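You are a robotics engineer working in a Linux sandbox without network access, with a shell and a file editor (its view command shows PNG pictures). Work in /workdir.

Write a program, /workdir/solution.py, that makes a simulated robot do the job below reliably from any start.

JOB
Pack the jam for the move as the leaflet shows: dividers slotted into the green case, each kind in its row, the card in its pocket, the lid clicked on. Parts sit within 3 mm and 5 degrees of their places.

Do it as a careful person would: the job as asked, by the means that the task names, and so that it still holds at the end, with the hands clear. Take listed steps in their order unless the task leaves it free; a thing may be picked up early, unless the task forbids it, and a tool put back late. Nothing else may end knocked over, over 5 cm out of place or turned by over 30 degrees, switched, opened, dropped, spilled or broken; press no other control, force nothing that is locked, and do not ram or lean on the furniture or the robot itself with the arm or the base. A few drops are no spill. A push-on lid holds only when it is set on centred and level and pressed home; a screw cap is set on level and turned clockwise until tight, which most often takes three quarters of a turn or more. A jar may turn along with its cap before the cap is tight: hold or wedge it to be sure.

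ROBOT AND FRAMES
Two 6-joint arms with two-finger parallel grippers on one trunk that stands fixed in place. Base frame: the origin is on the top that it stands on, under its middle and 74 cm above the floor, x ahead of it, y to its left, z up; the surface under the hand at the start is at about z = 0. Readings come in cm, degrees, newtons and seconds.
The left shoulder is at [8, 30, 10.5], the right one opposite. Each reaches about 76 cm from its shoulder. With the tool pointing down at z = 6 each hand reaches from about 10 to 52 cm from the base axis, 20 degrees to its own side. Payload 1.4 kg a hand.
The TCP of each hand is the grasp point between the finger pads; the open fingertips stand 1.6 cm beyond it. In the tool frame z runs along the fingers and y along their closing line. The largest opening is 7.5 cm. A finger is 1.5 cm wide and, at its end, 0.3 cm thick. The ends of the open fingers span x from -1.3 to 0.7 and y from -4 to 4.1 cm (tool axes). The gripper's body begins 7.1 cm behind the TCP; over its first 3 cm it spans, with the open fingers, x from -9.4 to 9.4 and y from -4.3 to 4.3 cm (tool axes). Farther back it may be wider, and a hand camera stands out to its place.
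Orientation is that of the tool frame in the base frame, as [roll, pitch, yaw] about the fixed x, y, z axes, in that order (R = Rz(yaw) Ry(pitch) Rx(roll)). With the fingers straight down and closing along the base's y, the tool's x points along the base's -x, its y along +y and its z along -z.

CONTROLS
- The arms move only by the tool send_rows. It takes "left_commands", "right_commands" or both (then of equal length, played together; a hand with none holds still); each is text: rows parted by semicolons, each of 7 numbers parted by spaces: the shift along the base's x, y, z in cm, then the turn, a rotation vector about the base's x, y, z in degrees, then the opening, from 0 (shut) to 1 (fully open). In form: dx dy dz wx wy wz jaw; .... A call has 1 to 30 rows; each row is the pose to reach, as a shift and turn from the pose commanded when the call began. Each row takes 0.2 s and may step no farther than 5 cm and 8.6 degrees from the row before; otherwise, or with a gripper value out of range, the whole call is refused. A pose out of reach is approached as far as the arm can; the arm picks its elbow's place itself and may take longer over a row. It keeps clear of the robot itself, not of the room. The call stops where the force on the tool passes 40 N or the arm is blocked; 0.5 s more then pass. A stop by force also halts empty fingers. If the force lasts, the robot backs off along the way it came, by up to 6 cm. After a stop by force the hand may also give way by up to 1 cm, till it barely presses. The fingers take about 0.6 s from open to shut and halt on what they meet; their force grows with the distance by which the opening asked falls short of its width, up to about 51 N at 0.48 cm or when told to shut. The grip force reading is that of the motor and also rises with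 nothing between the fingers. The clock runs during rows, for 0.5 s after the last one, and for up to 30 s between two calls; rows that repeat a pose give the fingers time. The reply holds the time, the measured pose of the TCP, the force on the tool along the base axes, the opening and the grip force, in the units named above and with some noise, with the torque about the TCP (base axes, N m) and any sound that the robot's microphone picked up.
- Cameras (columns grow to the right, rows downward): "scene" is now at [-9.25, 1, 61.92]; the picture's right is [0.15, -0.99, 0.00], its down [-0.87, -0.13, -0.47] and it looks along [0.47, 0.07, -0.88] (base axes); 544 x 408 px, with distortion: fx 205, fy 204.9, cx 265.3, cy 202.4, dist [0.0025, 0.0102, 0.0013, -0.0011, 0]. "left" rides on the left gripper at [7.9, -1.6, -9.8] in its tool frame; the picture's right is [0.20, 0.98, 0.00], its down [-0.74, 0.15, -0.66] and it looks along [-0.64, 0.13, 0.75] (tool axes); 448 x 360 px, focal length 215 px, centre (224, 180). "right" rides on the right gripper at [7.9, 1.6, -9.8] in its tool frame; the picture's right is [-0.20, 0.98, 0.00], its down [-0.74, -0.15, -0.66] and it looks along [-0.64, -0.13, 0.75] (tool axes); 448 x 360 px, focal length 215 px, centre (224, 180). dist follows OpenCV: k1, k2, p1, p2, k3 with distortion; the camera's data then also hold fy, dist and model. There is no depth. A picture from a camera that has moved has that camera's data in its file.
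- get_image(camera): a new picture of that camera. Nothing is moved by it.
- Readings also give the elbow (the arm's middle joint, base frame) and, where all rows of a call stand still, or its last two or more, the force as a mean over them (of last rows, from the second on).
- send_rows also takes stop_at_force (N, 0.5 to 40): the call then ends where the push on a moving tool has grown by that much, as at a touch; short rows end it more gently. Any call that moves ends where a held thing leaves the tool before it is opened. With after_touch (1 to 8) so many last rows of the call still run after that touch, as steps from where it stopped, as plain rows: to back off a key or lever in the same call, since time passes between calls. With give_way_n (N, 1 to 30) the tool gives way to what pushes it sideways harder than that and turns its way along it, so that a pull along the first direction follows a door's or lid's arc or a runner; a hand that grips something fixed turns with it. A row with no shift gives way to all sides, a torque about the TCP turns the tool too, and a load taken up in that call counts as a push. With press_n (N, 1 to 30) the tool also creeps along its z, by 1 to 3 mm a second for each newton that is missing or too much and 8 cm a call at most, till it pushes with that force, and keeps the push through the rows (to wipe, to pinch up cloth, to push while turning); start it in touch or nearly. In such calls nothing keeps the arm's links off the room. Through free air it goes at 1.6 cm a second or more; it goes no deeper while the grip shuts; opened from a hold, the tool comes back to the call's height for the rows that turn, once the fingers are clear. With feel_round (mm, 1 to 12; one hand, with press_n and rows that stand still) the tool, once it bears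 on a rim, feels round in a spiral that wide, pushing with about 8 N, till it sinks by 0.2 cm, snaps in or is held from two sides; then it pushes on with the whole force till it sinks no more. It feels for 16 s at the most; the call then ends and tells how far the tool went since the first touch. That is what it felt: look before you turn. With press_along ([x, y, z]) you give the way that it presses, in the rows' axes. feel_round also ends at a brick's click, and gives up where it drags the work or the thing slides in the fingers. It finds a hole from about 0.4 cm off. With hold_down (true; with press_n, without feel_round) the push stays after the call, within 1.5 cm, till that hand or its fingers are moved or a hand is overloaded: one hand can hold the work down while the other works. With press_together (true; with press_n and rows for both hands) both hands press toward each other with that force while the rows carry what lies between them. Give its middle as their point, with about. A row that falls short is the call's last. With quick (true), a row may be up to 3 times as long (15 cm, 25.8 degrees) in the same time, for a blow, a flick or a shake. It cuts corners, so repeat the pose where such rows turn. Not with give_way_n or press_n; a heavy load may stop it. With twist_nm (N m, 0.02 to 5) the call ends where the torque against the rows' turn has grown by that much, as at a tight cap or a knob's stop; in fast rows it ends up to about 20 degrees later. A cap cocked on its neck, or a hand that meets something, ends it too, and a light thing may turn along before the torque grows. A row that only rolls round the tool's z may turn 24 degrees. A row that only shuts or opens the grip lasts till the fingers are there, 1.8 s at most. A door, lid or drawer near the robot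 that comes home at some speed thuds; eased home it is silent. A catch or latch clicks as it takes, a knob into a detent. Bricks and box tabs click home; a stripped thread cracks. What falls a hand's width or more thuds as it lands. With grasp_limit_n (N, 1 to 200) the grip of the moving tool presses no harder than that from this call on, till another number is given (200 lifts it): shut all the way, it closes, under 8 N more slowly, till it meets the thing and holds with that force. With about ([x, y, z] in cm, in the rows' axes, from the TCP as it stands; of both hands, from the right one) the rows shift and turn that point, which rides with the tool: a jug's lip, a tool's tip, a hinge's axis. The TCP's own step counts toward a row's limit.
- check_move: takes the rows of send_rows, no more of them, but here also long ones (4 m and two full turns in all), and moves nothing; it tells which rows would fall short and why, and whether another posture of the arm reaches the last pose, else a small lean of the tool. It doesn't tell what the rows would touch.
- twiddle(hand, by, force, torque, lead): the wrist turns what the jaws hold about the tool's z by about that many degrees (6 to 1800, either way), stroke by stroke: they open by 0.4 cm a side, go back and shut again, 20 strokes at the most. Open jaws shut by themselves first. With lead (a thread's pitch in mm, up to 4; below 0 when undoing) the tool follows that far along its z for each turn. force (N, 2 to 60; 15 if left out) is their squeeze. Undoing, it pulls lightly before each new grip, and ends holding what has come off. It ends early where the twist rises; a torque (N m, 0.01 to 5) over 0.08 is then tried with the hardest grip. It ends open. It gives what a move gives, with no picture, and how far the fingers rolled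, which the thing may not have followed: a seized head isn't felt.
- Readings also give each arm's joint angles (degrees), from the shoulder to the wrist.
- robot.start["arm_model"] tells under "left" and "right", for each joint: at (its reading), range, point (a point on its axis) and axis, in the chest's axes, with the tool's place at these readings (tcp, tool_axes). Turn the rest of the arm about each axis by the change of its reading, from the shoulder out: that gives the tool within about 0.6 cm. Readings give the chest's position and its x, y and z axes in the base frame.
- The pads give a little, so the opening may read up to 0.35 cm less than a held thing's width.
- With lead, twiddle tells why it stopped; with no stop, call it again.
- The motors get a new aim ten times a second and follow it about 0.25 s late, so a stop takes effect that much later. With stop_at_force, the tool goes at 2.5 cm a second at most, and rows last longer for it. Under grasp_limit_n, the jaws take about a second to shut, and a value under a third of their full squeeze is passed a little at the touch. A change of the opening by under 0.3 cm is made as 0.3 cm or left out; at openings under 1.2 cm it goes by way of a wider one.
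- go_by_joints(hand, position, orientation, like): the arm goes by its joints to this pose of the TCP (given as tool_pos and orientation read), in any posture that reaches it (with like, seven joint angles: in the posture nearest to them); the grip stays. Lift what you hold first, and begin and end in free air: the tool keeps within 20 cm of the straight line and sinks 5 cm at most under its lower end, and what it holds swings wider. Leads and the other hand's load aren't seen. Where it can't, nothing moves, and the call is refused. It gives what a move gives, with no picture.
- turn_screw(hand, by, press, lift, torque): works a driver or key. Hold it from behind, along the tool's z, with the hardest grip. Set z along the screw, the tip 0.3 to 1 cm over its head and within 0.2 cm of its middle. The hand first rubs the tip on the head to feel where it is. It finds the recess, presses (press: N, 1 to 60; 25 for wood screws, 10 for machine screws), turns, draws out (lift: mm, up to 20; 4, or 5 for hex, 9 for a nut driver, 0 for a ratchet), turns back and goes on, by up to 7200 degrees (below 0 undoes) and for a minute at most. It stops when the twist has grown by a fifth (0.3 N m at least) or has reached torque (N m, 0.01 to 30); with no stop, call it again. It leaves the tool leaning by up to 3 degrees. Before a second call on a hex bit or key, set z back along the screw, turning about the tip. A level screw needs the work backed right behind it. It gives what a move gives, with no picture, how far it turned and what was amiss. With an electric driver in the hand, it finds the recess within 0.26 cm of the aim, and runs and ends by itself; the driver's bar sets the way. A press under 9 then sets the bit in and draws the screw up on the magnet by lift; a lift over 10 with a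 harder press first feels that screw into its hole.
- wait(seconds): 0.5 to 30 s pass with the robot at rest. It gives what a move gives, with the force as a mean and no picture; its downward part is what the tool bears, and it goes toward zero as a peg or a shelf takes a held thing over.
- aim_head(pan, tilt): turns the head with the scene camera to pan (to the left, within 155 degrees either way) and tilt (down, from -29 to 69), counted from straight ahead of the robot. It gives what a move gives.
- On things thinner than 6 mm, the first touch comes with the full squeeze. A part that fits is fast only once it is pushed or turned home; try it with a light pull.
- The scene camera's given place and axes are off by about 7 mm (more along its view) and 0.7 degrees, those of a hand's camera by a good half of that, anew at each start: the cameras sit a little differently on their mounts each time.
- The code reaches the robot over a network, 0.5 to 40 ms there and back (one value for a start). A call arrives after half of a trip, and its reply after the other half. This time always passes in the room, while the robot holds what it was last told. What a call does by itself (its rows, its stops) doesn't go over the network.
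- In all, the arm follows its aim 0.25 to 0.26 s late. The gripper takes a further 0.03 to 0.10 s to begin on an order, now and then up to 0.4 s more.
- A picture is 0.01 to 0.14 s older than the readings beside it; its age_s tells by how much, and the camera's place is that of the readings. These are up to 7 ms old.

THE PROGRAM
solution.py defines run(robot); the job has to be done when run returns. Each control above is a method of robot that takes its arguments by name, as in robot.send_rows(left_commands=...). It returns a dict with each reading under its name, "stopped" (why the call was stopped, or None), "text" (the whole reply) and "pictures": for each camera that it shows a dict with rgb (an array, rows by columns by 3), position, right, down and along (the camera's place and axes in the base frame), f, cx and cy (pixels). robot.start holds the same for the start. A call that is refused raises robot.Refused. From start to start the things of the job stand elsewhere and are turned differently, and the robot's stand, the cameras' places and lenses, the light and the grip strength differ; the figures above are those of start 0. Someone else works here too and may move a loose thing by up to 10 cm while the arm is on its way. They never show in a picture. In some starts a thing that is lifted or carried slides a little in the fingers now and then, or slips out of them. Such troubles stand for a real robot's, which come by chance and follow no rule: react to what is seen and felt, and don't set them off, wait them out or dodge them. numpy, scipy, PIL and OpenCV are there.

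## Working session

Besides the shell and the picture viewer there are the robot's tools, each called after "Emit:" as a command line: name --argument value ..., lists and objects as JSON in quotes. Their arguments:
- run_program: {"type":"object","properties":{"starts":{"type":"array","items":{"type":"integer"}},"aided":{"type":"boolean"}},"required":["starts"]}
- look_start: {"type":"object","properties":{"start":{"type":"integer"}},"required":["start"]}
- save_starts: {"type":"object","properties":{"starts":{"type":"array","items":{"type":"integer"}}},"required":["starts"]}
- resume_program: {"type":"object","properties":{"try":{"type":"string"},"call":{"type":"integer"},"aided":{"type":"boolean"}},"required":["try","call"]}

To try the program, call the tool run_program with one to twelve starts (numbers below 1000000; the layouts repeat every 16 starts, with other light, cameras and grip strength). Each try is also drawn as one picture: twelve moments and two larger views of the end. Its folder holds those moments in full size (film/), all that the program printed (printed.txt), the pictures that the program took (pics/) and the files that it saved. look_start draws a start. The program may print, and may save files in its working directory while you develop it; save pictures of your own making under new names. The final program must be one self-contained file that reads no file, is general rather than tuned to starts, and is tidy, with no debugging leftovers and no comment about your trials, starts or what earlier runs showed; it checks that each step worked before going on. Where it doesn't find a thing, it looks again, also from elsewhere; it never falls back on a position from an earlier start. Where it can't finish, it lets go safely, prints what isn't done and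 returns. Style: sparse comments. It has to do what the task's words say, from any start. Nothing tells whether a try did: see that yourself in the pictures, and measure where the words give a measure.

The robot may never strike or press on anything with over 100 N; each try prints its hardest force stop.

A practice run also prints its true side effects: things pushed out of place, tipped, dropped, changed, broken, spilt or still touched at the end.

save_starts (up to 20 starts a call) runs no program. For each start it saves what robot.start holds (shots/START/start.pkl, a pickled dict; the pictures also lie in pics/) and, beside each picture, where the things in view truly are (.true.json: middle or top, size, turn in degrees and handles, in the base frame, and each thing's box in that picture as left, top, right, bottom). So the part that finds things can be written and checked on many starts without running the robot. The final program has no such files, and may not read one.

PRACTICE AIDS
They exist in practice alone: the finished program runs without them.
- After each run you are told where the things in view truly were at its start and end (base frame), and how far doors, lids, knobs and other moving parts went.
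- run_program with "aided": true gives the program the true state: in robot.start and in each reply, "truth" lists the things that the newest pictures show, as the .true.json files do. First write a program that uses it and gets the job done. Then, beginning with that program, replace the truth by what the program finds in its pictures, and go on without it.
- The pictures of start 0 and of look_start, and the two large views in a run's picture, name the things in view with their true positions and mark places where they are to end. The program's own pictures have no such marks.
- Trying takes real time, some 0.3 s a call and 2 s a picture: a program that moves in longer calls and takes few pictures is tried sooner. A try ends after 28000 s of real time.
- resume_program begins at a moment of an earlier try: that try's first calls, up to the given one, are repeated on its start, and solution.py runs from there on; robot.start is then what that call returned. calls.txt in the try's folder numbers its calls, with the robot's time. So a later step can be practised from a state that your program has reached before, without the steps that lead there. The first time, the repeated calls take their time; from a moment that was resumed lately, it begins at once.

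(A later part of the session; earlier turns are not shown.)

```bash
cd /workdir; for s in 14 15 20; do echo "=== $s"; tail -25 runs/026_start$s/debug.txt | cut -c1-220; echo; cat runs/026_start$s/printed.txt | tail -8 | cut -c1-250; done
```

```text
=== 14
  settle 0.05 lift -0.82 [0. 0. 0.]
 GRASP 223 4.38
  225 refit cherry jar [-0.01  0.    0.08  0.    0.17  0.  ] 0.96/79 z 7.79 | true [-25.   12.7  11.4] err [ 0.17 -0.22  0.21] yaw 0.0 tilt 0.0/0.7
 PUT 225 width 4.38
drop from [44.29 14.64 10.42]
DROP 229 left cherry jar [44.27 14.64  0.  ] pad [44.29 14.62 16.54]
TROUBLE 229 the cherry jar FAKE fell
 CKPT 229
  239 see case [-0.   -0.    0.09 -0.33  0.18  0.13] [ 0.08 -0.04 -0.21] 0.94/305
  241 see case [-0.02 -0.03 -0.   -0.09  0.05  0.03] [-0.01  0.01  0.02] 1.00/38
  243 see case [-0.06 -0.01  0.02  0.07  0.08  0.16] [ 0.    0.01 -0.02] 0.87/281
  245 see case [-0.06 -0.01  0.04  0.06 -0.04  0.13] [ 0.02 -0.   -0.02] 0.93/413
  247 see case [-0.02 -0.   -0.03  0.06  0.02  0.06] [-0.    0.01  0.  ] 0.91/289
 STRAY 247 cherry jar 0.36 [46.62 27.44  2.45] [0. 1. 0.] spot [44.27 14.64] t=375
  250 see case [0. 0. 0. 0. 0. 0.] [0. 0. 0.] 0.00/0
  252 see case [0. 0. 0. 0. 0. 0.] [0. 0. 0.] 0.00/0
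  254 see case [-0.04 -0.05  0.02 -0.26 -0.1   0.04] [-0.03  0.02  0.03] 0.68/38
  256 see case [-0.04  0.07  0.08 -0.13 -0.04  0.17] [ 0.01  0.   -0.03] 0.91/175
  258 see case [ 0.07 -0.01 -0.01 -0.04 -0.02 -0.11] [ 0.02 -0.02 -0.  ] 0.88/172
 STRAY 258 cherry jar 0.44 [46.58 27.44  2.45] [0. 1. 0.] spot [46.62 27.44] t=401
LOCATED 258 cherry jar (array([46.6, 27.4,  2.4]), array([0., 1., 0.]), 'table') | true [-0.58  0.76  0.05] tilt 90/90
 CKPT 258
RESCUE 5.0 left 2 [0. 0. 3.] tilt 162
FINAL  w5 b5 w5 b5 f10 cj3036 cj1802 cj668/90 pj1471 pj420 pj449 fj1859 fj716 fj521 c4282
n.py", line 1908, in rescue self.seize(arm, thing, grips, turn, grip) File "solution.py", line 1892, in seize thing.local = self.pinpoint(arm.look(), thing, spread, first if spread == 0.5 else None) File "solution.py", l

FINAL  w5 b5 w5 b5 f10 cj3036 cj1802 cj668/90 pj1471 pj420 pj449 fj1859 fj716 fj521 c4282
 1 drops 1 troubles
END t=393/420
=== 15
  689 refit fig jar [-0.05  0.02  0.    0.02 -0.    0.  ] 0.88/84 z 0.40 | true [ 5.88 -5.88  3.8 ] err [-0.02  0.02  0.  ] yaw 0.0 tilt 0.0/0.0
 MISFIT fig jar [-0.05  0.02  0.    0.02 -0.    0.  ] 0.88  | true [ 5.88 -5.88  3.8 ] err [-0.02  0.02  0.  ] yaw 0.0 tilt 0.0/0.0
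  691 see case [-0.02 -0.01  0.01  0.04 -0.05 -0.06] [0.03 0.01 0.05] 0.92/229
  691 refit fig jar [-0.11  0.06  0.    0.    0.    0.  ] 0.88/88 z 0.40 | true [ 5.88 -5.88  3.8 ] err [-0.02  0.02  0.  ] yaw 0.0 tilt 0.0/0.0
 DONE fig jar [-0.11  0.06  0.    0.    0.    0.  ] 0.88  | true [ 5.88 -5.88  3.8 ] err [-0.02  0.02  0.  ] yaw 0.0 tilt 0.0/0.0
 CKPT 691
PLAN 1.7 right lid (np.int64(1), np.int64(6)) t=940/968
  696 see lid [ 0.03  0.03  0.15  0.27 -0.37  0.01] [-0.14 -0.16 -0.42] 0.98/141
  698 see lid [ 0.01  0.    0.06  0.3  -0.23 -0.04] [0.02 0.06 0.01] 0.93/125
  settle 0.14 lift -0.04 [0. 0. 0.]
  701 see lid [-0.02 -0.02  0.02  0.14 -0.21 -0.07] [ 0.05  0.05 -0.01] 0.76/97
  settle 0.11 lift -0.00 [ 0.13 -0.06  0.05]
 GRASP 704 1.57
  706 refit lid [-0.11 -0.02 -0.04 -0.09 -0.02  0.02] 0.39/44 z 8.08 | true [41.   18.23 10.9 ] err [-0.37  0.13  0.02] yaw 0.2 tilt 0.0/0.4
 PUT 706 width 1.57
drop from [ 39.86 -31.04  11.47]
DROP 710 right lid [ 39.94 -31.07   0.  ] pad [ 40.   -31.08  16.02]
TROUBLE 710 the lid FAKE fell
 CKPT 710
 STRAY 728 lid 0.53 [ 38.98 -36.2    4.04] [-0.09  0.04  0.99] spot [ 39.94 -31.07] t=1049
LOCATED 728 lid (array([ 39. , -36.2,   4. ]), array([-0.1,  0. ,  1. ]), 'table') | true [-0.58  0.7   0.06] tilt 6/6
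 CKPT 728
RESCUE 0.7 right 0 [0.  0.  4.5] tilt 175
FINAL  w2 b12 w6 b7 f18 cj12 cj7 cj11 pj6 pj10 pj10 fj14 fj2 fj11 c3800/6
n.py", line 1908, in rescue self.seize(arm, thing, grips, turn, grip) File "solution.py", line 1892, in seize thing.local = self.pinpoint(arm.look(), thing, spread, first if spread == 0.5 else None) File "solution.py", l

FINAL  w2 b12 w6 b7 f18 cj12 cj7 cj11 pj6 pj10 pj10 fj14 fj2 fj11 c3800/6
 6 drops 6 troubles
END t=1041/1077
=== 20
  476 see case [0. 0. 0. 0. 0. 0.] [0. 0. 0.] 0.00/0
  478 see case [-0.02 -0.    0.01 -0.02  0.06  0.  ] [ 0.  0. -0.] 0.92/46
  480 see case [-0.01  0.    0.02 -0.02 -0.   -0.01] [0. 0. 0.] 0.90/83
  482 see case [ 0.07  0.01  0.02  0.09 -0.21 -0.11] [-0.   -0.    0.01] 0.94/346
 STRAY 482 cherry jar 0.37 [46.6  -9.18  2.45] [0. 1. 0.] spot [46.5  -7.14] t=784
LOCATED 482 cherry jar (array([46.6, -9.2,  2.4]), array([0., 1., 0.]), 'table') | true [0.9  0.48 0.05] tilt 90/90
 CKPT 482
RESCUE inf left 0 [0.  0.  6.3] tilt 90
DRAG 482 right [0.68 1.88] tilt 150
  485 pin cherry jar 1.00 [ 0.15 -0.2   0.05  0.96 -0.68  0.03] | true [0.9  0.48 0.05] tilt 90/90
  settle 0.14 lift -0.04 [0. 0. 0.]
  487 pin cherry jar 0.50 [-0.34  0.32 -0.22  0.53  0.05 -0.01] | true [0.79 0.46 0.31] tilt 90/91
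  settle 0.22 lift 0.40 [0. 0. 0.]
 CKPT 490
  502 see case [ 0.02 -0.   -0.04  0.03 -0.1  -0.06] [0.   0.   0.01] 0.96/88
  504 see case [0. 0. 0. 0. 0. 0.] [0. 0. 0.] 0.00/0
  506 see case [-0.02 -0.02 -0.   -0.13  0.13 -0.02] [ 0.  0. -0.] 0.90/46
  508 see case [ 0.   -0.02  0.01 -0.04 -0.01 -0.03] [0. 0. 0.] 0.93/87
  510 see case [ 0.06  0.02  0.01  0.15 -0.16 -0.15] [-0.    0.    0.01] 0.93/347
 STRAY 510 cherry jar 0.31 [47.7  -8.38  2.45] [0. 1. 0.] spot [46.99 -7.3 ] t=840
LOCATED 510 cherry jar (array([47.7, -8.4,  2.4]), array([0., 1., 0.]), 'table') | true [0.9  0.48 0.05] tilt 90/90
 CKPT 510
RESCUE 4.6 left 2 [0. 0. 3.] tilt 140
FINAL  w2 b4 w4 b13 f5 cj4 cj12 cj749/90 pj2295 pj1790 pj86 fj1460 fj2828 fj197 c4422
n.py", line 1908, in rescue self.seize(arm, thing, grips, turn, grip) File "solution.py", line 1892, in seize thing.local = self.pinpoint(arm.look(), thing, spread, first if spread == 0.5 else None) File "solution.py", l

FINAL  w2 b4 w4 b13 f5 cj4 cj12 cj749/90 pj2295 pj1790 pj86 fj1460 fj2828 fj197 c4422
 1 drops 1 troubles
END t=833/863
```

```bash
cd /workdir; for s in 14 15 20; do grep 'n.py", line' runs/026_start$s/debug.txt | cut -c1-900; done; cat src/ex6.py; cat src/strays.py
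```

```text
n.py", line 1908, in rescue self.seize(arm, thing, grips, turn, grip) File "solution.py", line 1892, in seize thing.local = self.pinpoint(arm.look(), thing, spread, first if spread == 0.5 else None) File "solution.py", line 2243, in g if after: after(r, *a, **k) TypeError: debug_run.<locals>.<lambda>() takes 5 positional arguments but 6 were given 
n.py", line 1908, in rescue self.seize(arm, thing, grips, turn, grip) File "solution.py", line 1892, in seize thing.local = self.pinpoint(arm.look(), thing, spread, first if spread == 0.5 else None) File "solution.py", line 2243, in g if after: after(r, *a, **k) TypeError: debug_run.<locals>.<lambda>() takes 5 positional arguments but 6 were given 
n.py", line 1908, in rescue self.seize(arm, thing, grips, turn, grip) File "solution.py", line 1892, in seize thing.local = self.pinpoint(arm.look(), thing, spread, first if spread == 0.5 else None) File "solution.py", line 2243, in g if after: after(r, *a, **k) TypeError: debug_run.<locals>.<lambda>() takes 5 positional arguments but 6 were given 
def body(w):
    hook(World, 'survey', report)
    steps = list(w.steps())
    try:
        if RESUME:
            for things, sites in steps:
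                for site in sites: site.thing = next((t for t in things if t.carrier is w.case and norm(t.T[:2, 3] - site.T[:2, 3]) < 1 and abs(wrap(heading(t.T) - heading(site.T))) < 45), None)
            steps = [s for s in steps if not all(site.thing for site in s[1])]
        else: w.prepare()
        for s in steps: w.fill(*s)
    except (Trouble, w.robot.Refused) as e: print('GIVE UP', e)
    finally:
        w.finish(); w.scene_pictures(); final(w)
RESUME = None
def run(robot): debug_run(robot, body, RESUME)


# ---------------------------------------------------------------- things that lie in any pose

# Colours as logarithms of red / green, blue / green and brightness, less those of the table: mean and spread.
TINTS = {'wood': (0, 0, -0.05, 0.035, 0.06, 0.35), 'shade': (0.06, -0.1, -0.8, 0.06, 0.14, 0.5),
         'white': (-0.16, 0.23, -0.4, 0.07, 0.07, 0.6), 'veil': (-0.12, 0.15, 0.05, 0.04, 0.07, 0.2),
         'green': (-0.66, 0.14, -1.1, 0.22, 0.09, 0.6), 'blue': (-0.5, 0.65, -1.1, 0.19, 0.13, 0.55),
         'card': (0.6, 0.17, -0.7, 0.32, 0.15, 0.55),
         'cherry jam': (0.5, 0.13, -1.15, 0.28, 0.15, 0.4), 'cherry cap': (0.77, 0.23, -0.5, 0.24, 0.08, 0.4),
         'peach jam': (0.28, -0.7, -0.6, 0.08, 0.33, 0.4), 'peach cap': (0.02, -0.72, -0.2, 0.07, 0.28, 0.38),
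         'fig jam': (0.14, 0.18, -1.1, 0.1, 0.16, 0.42), 'fig cap': (0.16, 0.78, -0.5, 0.09, 0.15, 0.4)}
PAINTS = {'case': [{'green': 1}], 'rack': [], 'white divider': [{'white': 1}], 'blue divider': [{'blue': 1}],
          'card': [{'card': 0.8, 'white': 0.2}], 'lid': [{'green': 1}, {'veil': 0.7, 'white': 0.3}],
          **{name: [{name[:-3] + 'jam': 0.8, 'white': 0.2}, {name[:-3] + 'cap': 1, 'white': 0.01}] for name in KINDS}}


def patch(xs, zs):
    return np.array([(x, 0, z) for x in xs for z in zs])


def climb(score, T, keeps, spreads, free, lever):
    """Improves poses by random steps in the `free` base axes, and keeps ever fewer of them."""
    random, T = np.random.default_rng(0), T[:, None]
    for keep, spread in zip(keeps, spreads):
        scores = score(T.reshape(-1, 4, 4)).reshape(T.shape[:2])
        best = np.argsort(-scores.max(1))[:int(keep)]
        found = T[best, scores[best].argmax(1)]
        steps = random.normal(size=(max(12, 200 // len(best)), 6)) * spread * free
        steps *= random.random(steps.shape) < 0.6
        steps[0] = 0
        turns = Rotation.from_rotvec(steps[:, 3:] / lever).as_matrix()
        T = pose(turns @ found[:, None, :3, :3], found[:, None, :3, 3] + steps[:, :3])
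    return found


class Stray:
    """Finds the pose of a lost thing that explains most of its colours in pictures from several sides."""
    SPACINGS, STEP, SPAN, HEIGHT = (1.5, 0.8, 0.4), 0.5, 20, 14

    # What tells top from bottom: slots, print, cap. A colour, its points, and the turns that look alike.
    TELLTALES = {'white divider': (lambda c: -pale(c), patch((-2.95, 2.95), np.linspace(2.6, 4.1, 6)), 180),
                 'blue divider': (lambda c: -blue(c), patch((-2.95, 2.95), np.linspace(0.3, 1.8, 6)), 180),
                 'card': (ink, patch(np.linspace(-2.2, 2.2, 15), np.linspace(5.2, 5.9, 4)), 90)}

    def __init__(self, world, thing, spot, pictures):
        self.world, self.thing, self.spot = world, thing, spot
        self.centred, self.lever = pose(p=-thing.middle), max(thing.bulk[0][0], 3.5)
        self.surfaces = []
        for spacing in self.SPACINGS:
            parts = [part for shape in thing.shapes for part in shape.surface(spacing)]
            points, normals = map(np.vstack, zip(*parts))
            self.surfaces.append((points - thing.middle, normals,
                                  np.concatenate([[i] * len(part[0]) for i, part in enumerate(parts)])))
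        self.views = [view for view in map(self.evidence, pictures) if view]
        axes = [np.arange(c - self.SPAN, c + self.SPAN, self.STEP) for c in spot]
        self.grid = np.stack(np.meshgrid(*axes, np.arange(-1.5, self.HEIGHT, self.STEP), indexing='ij'), -1)
        self.room = world.room(self.grid, [world.case]).astype(np.float32)
        if thing in world.plates:
            self.room = np.maximum(self.room, np.minimum(world.room(self.grid, [world.case, world.rack]), 0))

    def evidence(self, pic):
        """How much more each pixel looks like each part than like what is known there, and the depth of that."""
        world, uv = self.world, np.stack(np.meshgrid(*map(np.arange, pic.size)), -1)
        rays, foot = pic.rays(uv[::2, ::2]).reshape(-1, 3), pic.on_plane(uv, 0.0)
        clutter = (~world.in_the_open(pic, foot - [1.5, 0, 0]) | ~world.on_table(foot, 1.5)
                   | (np.abs(np.abs(foot[..., :2]) - np.abs(world.arms[0].chain.base[:2])) < (5, 12)).all(-1))
        front, covers = np.full(uv.shape[:2], 1e3, np.float32), {}
        for thing in world.present():
            for shape in thing.shapes if norm(thing.xy - self.spot) < 45 else []:
                depth = np.minimum(shape.depth(inv(pic.T) @ thing.T, rays), 1e3).astype(np.float32)
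                depth = cv2.resize(depth.reshape(uv[::2, ::2].shape[:2]), pic.size, interpolation=cv2.INTER_NEAREST)
                covers[thing.name] = np.minimum(covers.get(thing.name, 1e3), cv2.erode(depth, np.ones((7, 7))))
                front = front if shape.clear else np.minimum(front, depth)
        shown = pic.shows(uv) & (norm(foot[..., :2] - self.spot) < 35)
        bare = shown & ~clutter & (np.min([front, *covers.values()], 0) == 1e3)
        if bare.sum() < 300:
            return None
        colour = np.dstack(chroma(pic.rgb) + (np.log(pic.rgb + 6).mean(-1),))
        colour -= np.median(colour[bare], 0)
        like = {name: np.exp(-0.5 * norm((colour - tint[:3]) / tint[3:]) ** 2) / np.prod(tint[3:])
                for name, tint in TINTS.items()}

        def parts(name):
            return np.array([sum(like[tint] * share for tint, share in paint.items()) for paint in PAINTS[name]])

        own = parts(self.thing.name)
        known = like['wood'] + 0.1 * like['shade'] + clutter * (3 * like['white'] + like['veil'] + 0.4 * own.sum(0))
        known += sum((depth < 1e3) * parts(name).sum(0) for name, depth in covers.items())
        gain = ((own - known) / (own.sum(0) + known + 1) * shown).astype(np.float32)
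        scale = pic.f[0] / norm(np.r_[self.spot, 3] - pic.T[:3, 3])
        maps = [np.vstack([np.dstack([cv2.GaussianBlur(g, (0, 0), 0.25 * spacing * scale) * shown, front])
                           for g in gain]) for spacing in self.SPACINGS]
        return pic, maps

    def gains(self, view, P, part, level):
        """The evidence at points in a view's camera frame, and whether it tells anything."""
        pic, maps = view
        uv = np.clip(pic.project(P), 0, pic.size - 1) + np.multiply.outer(part, (0, pic.size[1]))
        gain, front = np.moveaxis(pic.sample(uv, maps[level]), -1, 0)
        return gain, (P[..., 2] < front + 0.6) & (P[..., 2] > 4) & (gain != 0)

    def explained(self, T, level):
        """Pixels that the thing explains with its middle at poses T, and pixels that it covers."""
        (points, normals, part), total = self.surfaces[level], np.zeros((2, len(T)))
        for view in self.views:
            C = inv(view[0].T) @ T
            P = apply(C, points)
            gain, seen = self.gains(view, P, part, level)
            facing = np.maximum(inv(C)[:, :3, 3] @ normals.T - (points * normals).sum(1), 0)
            area = seen * facing * view[0].f[0] ** 2 / np.maximum(P[..., 2], 4) ** 3
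            total += (gain * area).sum(1), area.sum(1)
        return total

    def score(self, T, level):
        """As explained, but less where the thing would float or be inside another."""
        cells = np.rint((apply(T, self.surfaces[0][0]) - self.grid[0, 0, 0]) / self.STEP).astype(int)
        room = self.room[tuple(np.moveaxis(np.clip(cells, 0, np.array(self.room.shape) - 1), -1, 0))]
        odd = 3 * np.maximum(-room - 0.2, 0).mean(1) + 0.15 * np.maximum(room.min(1) - 0.7, 0)
        odd += 0.3 * np.maximum(T[:, 2, 3] - 10, 0) + ~self.world.on_table(T[:, :3, 3])
        gain, area = self.explained(T, level)
        return gain - odd * area

    def guesses(self, count=15000):
        """Poses that put some point of the thing where the views agree on its colour."""
        random, (points, normals, part) = np.random.default_rng(0), self.surfaces[1]
        grid = self.grid.reshape(len(self.grid), -1, 3)
        votes = np.zeros(grid.shape[:2])
        for view in self.views:
            gain, seen = self.gains(view, apply(inv(view[0].T), grid), part.max() * (self.thing.name != 'lid'), 2)
            votes += np.maximum(gain, -0.3) * seen * (1 if view[0].arm else 0.3)
        weights = np.maximum(votes.ravel() * (self.room.ravel() > -0.4), 0) ** 3 + 1e-9
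        marks = points[part == part.max() * (self.thing.name != 'lid')]
        R = Rotation.from_quat(random.normal(size=(count, 4))).as_matrix()
        level = spin(2, random.uniform(0, 360, count)) @ spin(0, random.choice(self.rests(), count))
        R = np.where((tilt(R) < (50 if self.thing is self.world.lid else 180))[:, None, None], R, level)
        R[::2] = level[::2]
        return (pose(R, grid.reshape(-1, 3)[random.choice(len(weights), count, p=weights / weights.sum())])
                @ pose(p=-marks[random.integers(len(marks), size=count)]))

    def rests(self):
        """The turns about its x by which the thing can rest."""
        return [0] if self.thing is self.world.lid else [0, 90, 180] if self.thing in self.world.jars else [0, 90, -90]

    def improve(self, T, level, keep, free=1):
        spreads = np.geomspace(0.7, 0.2, 10) * self.SPACINGS[level]
        return climb(lambda T: self.score(T, level), T, np.geomspace(*keep, 10), spreads, free, self.lever)

    def rest(self, T):
        """The best pose to be had by sliding poses T about on their level."""
        for level in (1, 2):
            T = self.improve(T, level, (6, 1), (1, 1, 0, 0, 0, 1))
        return T[0]

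    def search(self, seats):
        """The best pose, one at rest or in a seat if that does nearly as well; its carrier and its merit."""
        thing, case = self.thing, self.world.case
        seated = np.reshape([carrier.T @ local for carrier, local in seats], (-1, 4, 4)) @ inv(self.centred)
        T = self.guesses()
        for level, keep in enumerate([(400, 60), (60, 12), (10, 2)]):
            T = self.improve(np.vstack([T, seated]), level, keep)
        bonus = 1.03 if thing is self.world.lid else 1.12
        options = [(T[0], T[0], Table, 1.0)]
        for turn in (90, -90) if thing in self.world.plates else self.rests():
            R = spin(2, np.arange(0, 360, 5)) @ spin(0, turn)
            height = -apply(pose(R[0]), thing.skin - thing.middle)[:, 2].min()
            inside = distance(T[0, :3, 3], case.T, case.bulk[0]) < -0.5
            rest = self.rest(pose(R, np.r_[T[0, :2, 3], height + FLOOR * inside]))
            options.append((rest, rest, Table if turn or inside else None, bonus))
        if seats:
            rest = self.rest(seated)
            off = norm(gap(rest, seated) * [1, 1, 1, 0, 0, 0.15 * (thing not in self.world.jars)])
            if off.min() < 1.2:
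                i = off.argmin()
                options.append((rest, seated[i], seats[i][0], 1.13 if thing.name in KINDS else 1.3))
        seen, T, carriers, bonus = zip(*options)
        best = (self.score(np.array(seen), 2) * bonus).argmax()
        gain, area = self.score(seen[best][None], 2)[0], self.explained(seen[best][None], 2)[1, 0]
        return T[best] @ self.centred, carriers[best], gain / (area + 1000)

    def right_way_up(self, views):
        """The turn of a plate about its middle that agrees with views (picture, pose); one on edge is upright."""
        key, points, step = self.TELLTALES[self.thing.name]
        turns = pose(spin(1, np.arange(0, 360, step)), self.thing.middle) @ self.centred
        if abs(views[0][1][2, 1]) < 0.35 and tilt(views[0][1] @ turns).min() < 30:
            return turns[tilt(views[0][1] @ turns).argmin()]
        points = (points + patch(np.linspace(-0.45, 0.45, 7), [0])[:, None]).reshape(-1, 3)
        evidence = np.zeros(len(turns))
        for pic, T in views:
            uv = pic.pixels(apply(T @ turns, points)).reshape(len(turns), 7, -1, 2)
            seen = pic.shows(uv).all((0, 1))
            evidence += (key(pic.sample(uv)) * seen).sum(2).max(1)
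        return turns[evidence.argmax()]
```

```bash
cd /workdir; sed -n 268,432p src/job.py
```

```text
    def shifted(self, pic, thing, share):
        """Whether a thing fits better some way off: a long one that is shifted along itself half fits anywhere."""
        spot = self.search(pic, thing, thing.T, 10.2, 0.6, range(-15, 16, 5))[1]
        spot = self.search(pic, thing, spot, 0.9, 0.3, range(-4, 5, 2))[1]
        step = gap(np.eye(4), inv(thing.T) @ spot)
        fit = self.refit(pic, thing, np.zeros(3), (0.3, 0.3, 0.1, 0.3, 0.3, 1.5), guess=step)[0]
        return norm((step + fit.x)[:2]) > 0.7 and fit.share > share + 0.05

    def follow_up(self, arm, thing, span=0.0):
        """Looks at a thing that may have been shifted a little; returns the picture."""
        pic = clear = arm.look()
        if self.veiled:
            clear = pic.unveiled(apply(inv(pic.T) @ self.lid.T, self.lid.skin))
        self.belief.loosen(thing.slot, (0.03, 0.03, 0.1))
        share = self.sight(clear, thing, span)
        if not share:
            self.belief.loosen(thing.slot, (1, 1, 3))
            share = self.sight(clear, thing, 2.4)
        if not share or share < 0.75 and thing not in self.jars and self.shifted(clear, thing, share):
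            raise Lost(thing)
        pic.T = clear.T
        return pic

    def check_load(self, arm, pic, first=False, doubt=False):
        """Makes sure of the thing in the hand, and notices where it has slid in the fingers."""
        thing, point = arm.held, apply(inv(arm.held.local), PAD)
        near, local = self.refit(pic, thing, point, (0.15, 0.03, 0.1, 0.15, 0.4, 0.15))
        if near.share < (0.93 if doubt else 0.65):
            guesses = list(itertools.product((-0.6, 0, 0.6), (0, -0.6), range(-21, 22, 7)))
            if thing in self.plates:
                guesses += itertools.product(np.arange(-3, 3.1, 0.75), (-0.6, 0.6), (-7, 0, 7))
            fits = [self.refit(pic, thing, point, (0.3, 0.03, 0.3, 0.15, 2.5, 0.15), guess=np.array([x, 0, z, 0, a, 0]))
                    for x, z, a in guesses]
            wide, slid = max(fits, key=lambda fit: fit[0].share - 0.002 * tilt(inv(thing.local) @ fit[1]))
            if wide.share > max(0.7, near.share + (0.06 if doubt else 0.13)):
                thing.local = slid
                return
        if near.share > 0.6 and norm(near.x[:3]) > 0.15 or near.share > 0.3 and first:
            thing.local = local

    def pinpoint(self, pic, thing, spread, otherwise=None):
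        """The pose on its carrier that a thing has in a picture; if it is not seen well, the one it had."""
        guesses = np.vstack([np.zeros(6), np.eye(3, 6), -np.eye(3, 6)]) * spread
        reaches = (16, 8, 4, 2, 2) if spread > 0.6 else (8, 4, 2, 2)
        fit, local = max((self.refit(pic, thing, thing.middle, np.repeat([0.6, 3], 3) * spread, reaches, guess)
                          for guess in guesses), key=lambda fit: fit[0].share)
        if fit.share > 0.4 and fit.count > 12:
            return local
        if otherwise is None:
            return thing.local
        thing.local = otherwise
        return self.pinpoint(pic, thing, 0.7)

    def locate(self, thing, scene):
        """Looks for a lost thing from several sides: where it was last, then where its colour shows."""
        for spot in [thing.xy, *self.seeds(self.without_known(scene), thing.shapes[0].key, 3, 3)]:
            for _ in range(3):
                views = self.look_over(spot)
                stray = Stray(self, thing, spot, views + scene)
                T, carrier, merit = stray.search(self.seats(thing))
                last, spot = spot, apply(T, thing.middle)[:2]
                if merit < 0.1 or norm(spot - last) < 7:
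                    break
            if merit > 0.23 and views:
                break
        else:
            return
        if not carrier:
            return thing.stand(T, (0.5, 0.5, 3))
        thing.ride(carrier, inv(carrier.T) @ T)
        if carrier is Table and thing in self.plates:
            thing.local = T @ stray.right_way_up([(pic, self.pinpoint(pic, thing, 0.5)) for pic in views])

    def seats(self, thing):
        """The free slots and cells that a thing can fall into, as (carrier, pose on it)."""
        seats = [(self.case, site.local) for things, sites in self.steps() for site in sites
                 if things[0].bulk == thing.bulk and thing is not self.lid]
        if thing in self.plates and self.rack.known:
            seats += [(self.rack, shift(x, y, RACK_FLOOR)) for y in range(-6, 7, 3) for x in np.arange(-3, 3.1, 0.3)]
        return [(carrier, local) for carrier, local in seats if carrier.known and not any(
            other.carrier is carrier and norm((other.local - local)[int(carrier is self.rack):2, 3]) < 1
            for other in self.things)]

    def onlooker(self, spot):
        arm = min(self.arms, key=lambda arm: abs(norm(spot - arm.chain.base[:2]) - 28))
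        self.make_way(arm)
        return arm

    def look_over(self, spot):
        arm, views = self.onlooker(spot), []
        for wish in self.VIEWS_OF_STRAYS:
            with contextlib.suppress(Trouble):
                arm.travel(self.view(arm, spot, *wish))
                views.append(arm.look())
                if self.case.known and norm(self.case.xy - spot) < 25:
                    self.sight(views[-1], self.case)
                self.mask_arms(views[-1])
        return views

    def misfit(self, arm, thing, site):
        """How a thing that stands in its seat is off, and how well it is seen there."""
        pic = self.follow_up(arm, self.case)
        carrier, local = thing.carrier, thing.local
        thing.ride(self.case, site.local)
        sigma = (0.3, 0.3, 0.001, 0.1, 0.1, 0.1) if thing in self.jars else (0.1, 0.1, 0.2, 1.5, 1, 0.5)
        fit = self.refit(pic, thing, np.zeros(3), sigma, (12, 6, 3, 2, 2))[0]
        thing.ride(carrier, local)
        return fit.x, fit.share

    # Taking and setting down

    def make_way(self, arm):
        for other in self.arms:
            if other is not arm:
                other.park()

    def hover(self, arm, T, pivot):
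        q, lean = arm.solve_leaning(T, pivot, 3)
        if np.isinf(lean):
            raise Trouble('the %s arm cannot reach' % arm.name)
        arm.travel(q)

    def rise(self, arm, height):
        """Straight up until the pads, or the load's foot, are at a height."""
        pivot, low = (arm.held.local[:3, 3], arm.held.bottom) if arm.held else (PAD, apply(arm.T, PAD)[2])
        if low < height:
            arm.line(shift(z=height - low) @ arm.T, pivot)

    def approach(self, arm, thing, turn, grip):
        grips, base = usual(thing), thing.carrier or thing
        self.make_way(arm)
        arm.open_to(self.opening(thing))
        tool = thing.T @ grips.turns[turn] @ grips.tool[grip]
        self.hover(arm, shift(z=max(4.0, 10.3 - tool[2, 3])) @ tool, PAD)
        pic = self.follow_up(arm, base, 2.4)
        for jar in self.jars:
            if jar is not thing and jar.known and not jar.carrier and norm(jar.xy - thing.xy) < 13:
                self.sight(pic, jar, 1.2)

    def take(self, arm, thing, turn, grip):
        grips, base = usual(thing), thing.carrier or thing

        def tool(z=0.0):
            return shift(z=z) @ thing.T @ grips.turns[turn] @ grips.tool[grip]

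        arm.line(tool(2.3), PAD)
        self.follow_up(arm, base)
        arm.settle(tool(2.3), PAD, 0.25, 2)
        arm.line(tool(), PAD, 1.0)
        self.follow_up(arm, base)
        if arm.settle(tool(), PAD, 0.15, 2) > 0.6:
            arm.failures.append(tool())
            raise Trouble('the fingers do not get down to the %s' % thing.name)
        bottom = thing.bottom
        self.grasp(arm, thing, thing.T @ grips.turns[turn], grips)
        thing.ready = True
        if base is self.case:
            arm.line(shift(z=RIM + 0.5 - bottom) @ arm.T, thing.local[:3, 3], 1.0)
        self.rise(arm, 8.0)
        self.check_load(arm, arm.look(), True)

    def grasp(self, arm, thing, T, grips, grip=0):
        """Shuts the fingers on a thing at pose T; the pads centre it and square it up."""
        pads, opening = inv(arm.T) @ T @ grips.pads[grip], arm.width
```

```bash
cd /workdir; cat src/dbg.py; cat src/ex10.py src/ex11.py src/ex9.py
```

```text
import sys, pickle, time, traceback, functools
np.set_printoptions(precision=2, suppress=True, linewidth=190)
LOG, TRUTH, T0 = [], {}, time.time()
TN = {'case': 'jam case', 'rack': 'slotted block', 'lid': 'clear lid', 'card': 'fragile card'}
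def truth_pose(t):
    T = flat(*t['centre'][:2], t['yaw'], t['foot_top_z'][0])
    return T @ shift(0, .6) if t['name'] == 'jam case' else T
def tr_of(th, tr=None):
    n = TN.get(th.name, th.name.replace(' jar', ' jam jar'))
    c = [t for t in (TRUTH.get('now') if tr is None else tr) or [] if t['name'] == n]
    mid = apply(th.T, UP * th.bulk[-1][2] / 2)
    return min(c, key=lambda t: norm(mid - t['centre'])) if c else None
def rel(w, th):
    """true - believed middle of a thing, relative to the case, in the case's axes; yaw error; true tilt"""
    t, c = tr_of(th), tr_of(w.case) or TRUTH.get('case')
    if not t or not c: return ''
    TRUTH['case'] = c
    C = truth_pose(c); mid = apply(th.T, UP * th.bulk[-1][2] / 2)
    e = apply(inv(C), t['centre']) - apply(inv(w.case.T), mid)
    y = wrap(t['yaw'] - c['yaw'] - heading(th.T) + heading(w.case.T), 180) if 'jar' not in th.name else 0
    return ' | true %s err %s yaw %.1f tilt %.1f/%.1f' % (apply(inv(C), t['centre']), e, y, t['tilt'], tilt(th.T))
def off(th):
    t = tr_of(th, [t for l in LOG[-3:] for t in l['truth'] or []])
    return '| true %s tilt %.0f/%.0f' % (np.array(t['centre']) - apply(th.T, th.middle), t['tilt'], tilt(th.T)) if t else '| unseen'
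class Spy:
    def __init__(s, r): s.r, s.start, s.n, s.clock = r, r.start, 0, 0
    def __getattr__(s, k):
        if k == 'Refused': return s.r.Refused
        def call(**a):
            s.n += 1; rep = getattr(s.r, k)(**a); s.clock = rep.get('clock', s.clock)
            if k == 'get_image': TRUTH['now'] = rep.get('truth')
            for l in rep.get('text', '').split('\n'):
                if 'sound' in l or 'heard' in l or 'click' in l: print('HEARD', s.n, l, rep['right_force'], rep['left_force'])
            if rep.get('stopped'): print('STOP', s.n, rep['stopped'][:70])
            return rep
        return call
def state(w):
    return dict(things=[(t.known, t.T, t.carrier.name if t.carrier else None, t.local) for t in w.things], leaflet=w.leaflet, sides=w.sides,
                arms=[(a.q, a.width, a.mount, a.slack) for a in w.arms], x=w.belief.x.copy())
def hook(cls, name, after=None, before=None):
    f = getattr(cls, name)
    def g(*a, **k):
        if before: before(*a, **k)
        r = f(*a, **k)
        if after: after(r, *a, **k)
        return r
    setattr(cls, name, g)
def keep(w, pic, tag):
    pic.n = w.robot.n
    LOG.append(dict(tag=tag, n=w.robot.n, pic={k: (cv2.imencode('.png', v.astype(np.uint8))[1] if k in ('rgb', 'hidden') else v.copy()) for k, v in vars(pic).items() if k not in ('arm', 'n')}, truth=TRUTH.get('now'), state=state(w)))
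    if len(LOG) % 50 == 0: flush()
def flush():
    i = (len(LOG) - 1) // 50; pickle.dump(LOG[50 * i:], open('log%02d.pkl' % i, 'wb'))
    if len(LOG) % 50 == 0:
        for l in LOG: l['pic'] = None
OUT, BRIEF = sys.stdout, []
class Tee:
    f, line = open('debug.txt', 'w'), ''
    def write(s, x):
        s.f.write(x); s.line += x
        if s.line.endswith('\n'):
            if not s.line.startswith((' ', 'PLAN')): BRIEF.append(s.line)
            s.line = ''; s.f.flush()
    def flush(s): pass
def save(w):
    def pack(o): return {k: ('@', (w.things + w.arms + [Table]).index(v)) if isinstance(v, (Thing, Arm)) or v is Table else v for k, v in vars(o).items() if k not in ('world', 'belief', 'chain', 'shapes', 'robot', 'arms', 'things', 'plates', 'jars', 'troubles')}
    pickle.dump(dict(objs=[pack(o) for o in w.things + w.arms + [w, w.belief]], model=w.robot.start['arm_model']), open('ckpt_%d.pkl' % w.robot.n, 'wb'))
def restore(robot, run, n):
    d = pickle.load(open('/workdir/runs/%s/ckpt_%d.pkl' % (run, n), 'rb')); s = Spy(robot); s.start = dict(robot.start, arm_model=d['model']); s.n = n
    if 'left_tool_pos' not in s.start: s.start.update(robot.wait(seconds=0.5)); s.n += 1
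    w = Packer(s); all_ = w.things + w.arms
    for o, v in zip(all_ + [w, w.belief], d['objs']):
        for k, x in v.items(): setattr(o, k, (all_ + [Table])[x[1]] if isinstance(x, tuple) and len(x) == 2 and isinstance(x[0], str) else x)
    return w
def debug_run(robot, body, resume=None):
    sys.stdout = Tee()
    hook(Arm, 'look', lambda r, a: keep(a.world, r, a.name))
    hook(World, 'mask_arms', lambda r, w, p: p.arm or keep(w, p, 'scene'))
    hook(World, 'measure', lambda r, w, p, t, *a, **k: print('  %d see %s %s %s %.2f/%d' % (p.n, t.name, r[0].x[:6], r[0].x[6:], r[0].share, r[0].count)))
    hook(World, 'refit', lambda r, w, p, t, *a, **k: k or len(a) > 3 or print('  %d refit %s %s %.2f/%d z %.2f%s' % (p.n, t.name, r[0].x, r[0].share, r[0].count, t.T[2, 3], rel(w, t))))
    hook(Arm, 'settle', lambda r, a, *x, **k: print('  settle %.2f lift %.2f' % (r, a.lift - a.give(a.q)[1:4] @ (a.q - a.command + a.give(a.q) * 0)[1:4] / (a.give(a.q)[1:4] ** 2).sum()), a.bias[:3]))
    hook(Packer, 'plan', lambda r, w, *a: print('PLAN %.1f %s %s %s t=%.0f/%.0f' % (r[0], r[1].name, r[2].name, r[4:], w.robot.clock, time.time() - T0)))
    hook(World, 'seek', lambda r, w, p, t: print(' SEEK %s %.2f' % (t.name, 0), t.known, w.belief.x[t.slot]))
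    hook(Packer, 'relay', lambda r, w, *a: print('RELAY %.1f' % r[0], r[1].name, r[2].name, r[3].T[:3, 3], r[4:]))
    hook(Packer, 'check_load', lambda r, w, a, *x: norm(gap(TRUTH['l'], a.held.local) * [1, 1, 1, .1, .1, .1]) > .3 and print('SLID', w.robot.n, a.held.name, gap(TRUTH['l'], a.held.local)), lambda w, a, *x: TRUTH.update(l=a.held.local))
    hook(Stray, 'search', lambda r, s, *a: print(' STRAY', s.world.robot.n, s.thing.name, '%.2f' % r[2], apply(r[0], s.thing.middle), r[0][2, :3], 'spot', s.spot, 't=%.0f' % (time.time() - T0)))
    hook(Packer, 'locate', lambda r, w, t, s: print('LOCATED', w.robot.n, t.name, t.known and (apply(t.T, t.middle).round(1), t.T[2, :3].round(1), t.carrier and t.carrier.name), off(t)))
    hook(Packer, 'plan_rescue', lambda r, w, t, T: np.allclose(T, t.T) and print('RESCUE %.1f' % r[0], r[1].name, GRIPS[t.name].index(r[2]), r[2].pads[r[4], :3, 3], 'tilt %.0f' % tilt(r[2].at(t.T)[r[3], r[4]])))
    hook(Packer, 'plan_drag', lambda r, w, t: print('DRAG', w.robot.n, r[0].name, r[2][:2, 3], 'tilt %.0f' % tilt(r[1])))
    hook(Packer, 'plan_handover', lambda r, w, a, b, s: print('HANDOVER', w.robot.n, GRIPS[a.held.name].index(r[1]), r[0].round(), 't=%.0f' % (time.time() - T0)))
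    hook(Packer, 'pinpoint', lambda r, w, p, t, s: print('  %d pin %s %.2f' % (p.n, t.name, s), gap(np.eye(4), inv(t.local) @ r), off(t)))
    hook(Packer, 'grasp', lambda r, w, a, *x: print(' GRASP', w.robot.n, a.width))
    hook(Packer, 'recover', None, lambda w, t, *a: print('TROUBLE', w.robot.n, t))
    hook(Packer, 'put', None, lambda w, a, s: print(' PUT', w.robot.n, 'width', a.width))
    hook(Packer, 'bring', None, lambda w, *a: (save(w), print(' CKPT', w.robot.n)))
    hook(Packer, 'look_around', None, lambda w, *a: (save(w), print(' CKPT', w.robot.n)))
    hook(Packer, 'misfit', lambda r, w, a, t, s: print(' DONE' if apply(a.T, PAD)[2] > 9 else ' MISFIT' + ' held' * bool(a.held), t.name, r[0], '%.2f' % r[1], rel(w, t)))
    hook(Arm, 'drop', lambda r, a: print('DROP', a.world.robot.n, a.name, r.name, r.T[:3, 3], 'pad', apply(a.T, PAD)), lambda a: print('drop from', a.held.T[:3, 3]))
    w = restore(robot, *resume) if resume else Packer(Spy(robot))
    try: body(w)
    except Exception: print(' '.join(l.strip() for l in traceback.format_exc().split('\n') if '~' not in l and '^' not in l)[-350:])
    finally:
        flush(); sys.stdout = OUT; open('brief.txt', 'w').write(''.join(BRIEF)); print(''.join(l for l in BRIEF if l.startswith(('GIVE', 'FINAL', 'Trace')))[-600:], sum(l.startswith('DROP') for l in BRIEF), 'drops', sum(l.startswith('TROUBLE') for l in BRIEF), 'troubles')
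        print('END t=%.0f/%.0f' % (w.robot.clock, time.time() - T0))
def final(w):
    tr = TRUTH.get('now') or []; c = [t for t in tr if t['name'] == 'jam case']
    if not c: return
    out = ''
    for t in tr:
        if t['name'] in ('jam case', 'slotted block', 'jam leaflet'): continue
        p = apply(inv(truth_pose(c[0])), t['centre'])
        if 'jar' in t['name']: want = np.round(p / CELL) * CELL * [1, 0, 0] + [0, {'c': CELL, 'p': 0, 'f': -CELL}[t['name'][0]], 3.8]
        else: want = {'w': [0, np.sign(p[1]) * 2.95, 2.6], 'b': [np.sign(p[0]) * 2.95, 0, 2.6], 'f': [0, -10.3, 3.8], 'c': [0, 0, 7.2]}[t['name'][0]]
        e = norm(p - want); out += ' %s%.0f' % (t['name'][0] + ('j' if 'jar' in t['name'] else ''), e * 100) + ('/%d' % t['tilt'] if t['tilt'] > 1 else '')
    print('FINAL', out)
def report(r, w, pictures):
    tr = [t for l in LOG if l['tag'] == 'scene' for t in l['truth'] or []]
    out = ''
    for th in [w.case, w.lid, w.plates[0]] + w.jars:
        t = tr_of(th, tr)
        if t: out += ' %.1f/%s' % (norm(truth_pose(t)[:2, 3] - th.xy), '%.0f' % wrap(t['yaw'] - heading(th.T), 360 if th is w.case else 180) if 'jar' not in th.name else (th.carrier is Table) * 'F') if th.known else ' --'
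    print(' SURVEY', w.pocket.round(), w.sides, out)
# fake drops: each thing named in CHANCE falls once, some rows after its first grasp
FUSE, DONE, RNG = [None], set(), [None]
def light(r, w, arm, thing, *a):
    RNG[0] = RNG[0] or np.random.default_rng(int(abs(w.robot.start['left_force'][0] * 1e3 + w.robot.start['right_tool_pos'][2] * 1e4)) + SEED)
    FUSE[0] = None
    if id(thing) not in DONE and thing.name in CHANCE:
        DONE.add(id(thing))
        if RNG[0].random() < CHANCE[thing.name]: FUSE[0] = int(RNG[0].uniform(3, 9) if RNG[0].random() < ROWS[0] else RNG[0].uniform(9, ROWS[1]))
hook(Packer, 'grasp', light)
plain_send = Arm.send
def send(a, path, lift=None):
    k = FUSE[0]
    if k is None or not a.held or lift is not None: return plain_send(a, path, lift)
    if k >= len(path):
        FUSE[0] -= len(path); return plain_send(a, path)
    FUSE[0] = None
    if k > 16: plain_send(a, path[:k - 16]); path, k = path[k - 16:], 16
    rest, path, held, jaw = path[k + 3:], path[:k + 3], a.held, (a.held_width + 1.2) / 7.5
    a.jaw, a.held = np.where(np.arange(len(path)) < k, 0, jaw), None
    plain_send(a, path); a.open_to(jaw * 7.5); a.open_to(0); a.held = held
    if a.width > 0.1: print('FAKE slid', a.world.robot.n); return plain_send(a, rest) if len(rest) else None
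    raise Lost(a.drop(), 'FAKE fell')
Arm.send = send
def body(w):
    steps = [s for s in w.steps() if s[0][0].name not in SKIP]
    try:
        w.prepare()
        for s in steps:
            try: w.fill(*s)
            except Trouble as e:
                print('GIVE UP', e); w.finish()
                for t in s[0]:
                    if t.carrier is Table or not t.known: t.known = t.seen = False; t.carrier = None
    except (Trouble, w.robot.Refused) as e: print('GIVE UP', e)
    finally:
        w.finish(); w.scene_pictures(); final(w)
PLATES = ['white divider', 'blue divider', 'card']
CHANCE, ROWS, SEED, SKIP = {**dict.fromkeys(KINDS, 0.4), 'lid': 0.7}, (0.5, 24), 2, []
RNG, COUNT = np.random.default_rng(1), {}
def nth(k):
    COUNT[k] = COUNT.get(k, 0) + 1; return COUNT[k]
def displace(w, t, d):
    a = RNG.uniform(0, 6.28); w.belief.x[t.slot] += [d * np.cos(a), d * np.sin(a), RNG.uniform(-3, 3)]; print('FAKE MOVE', w.robot.n, t.name, d)
def before_approach(w, arm, thing, *a):
    n = nth(thing.name)
    if (thing.name, n) == ('white divider', 2): displace(w, w.rack, 5)
    if (thing.name, n) == ('peach jar', 1): displace(w, thing, 4)
    if (thing.name, n) == ('lid', 1): displace(w, thing, 7)
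def after_take(r, w, arm, thing, *a):
    n = nth('t' + thing.name)
    if (thing.name, n) in (('blue divider', 1), ('lid', 1)): displace(w, w.case, 5)
    if (thing.name, n) in (('cherry jar', 1), ('peach jar', 2), ('fig jar', 1)) and not thing.fallen:
        x, y = np.meshgrid(np.arange(18, 44, 2), np.arange(0, 50, 2) * arm.chain.side); P = np.stack([x, y, 0 * x + 20], -1).reshape(-1, 3) * [1., 1, .1]
        room = np.min([distance(P, t.T, t.bulk[0]) for t in w.present() if t is not thing and not t.carrier] + [norm(P - arm.chain.base) - 12], 0); p = P[room.argmax()]
        b = np.degrees(np.arctan2(*(p - arm.chain.base)[1::-1]))
        for _ in range(50):
            a = RNG.uniform(0, 360); T = pose(spin(2, a) @ spin(1, 32) @ spin(2, b - a), p * [1, 1, 0] + UP * 2) @ inv(thing.local)
            if arm.chain.margin(arm.solve(T)) > 5: break
        w.hover(arm, shift(z=6) @ T, PAD); arm.line(T, PAD); arm.held, arm.lift = None, 0; arm.open_to(7.5); thing.lose(); print('FAKE DROP', w.robot.n, thing.name, p[:2])
        raise Lost(thing, 'was toppled')
hook(Packer, 'approach', None, before_approach); hook(Packer, 'take', after_take)
```

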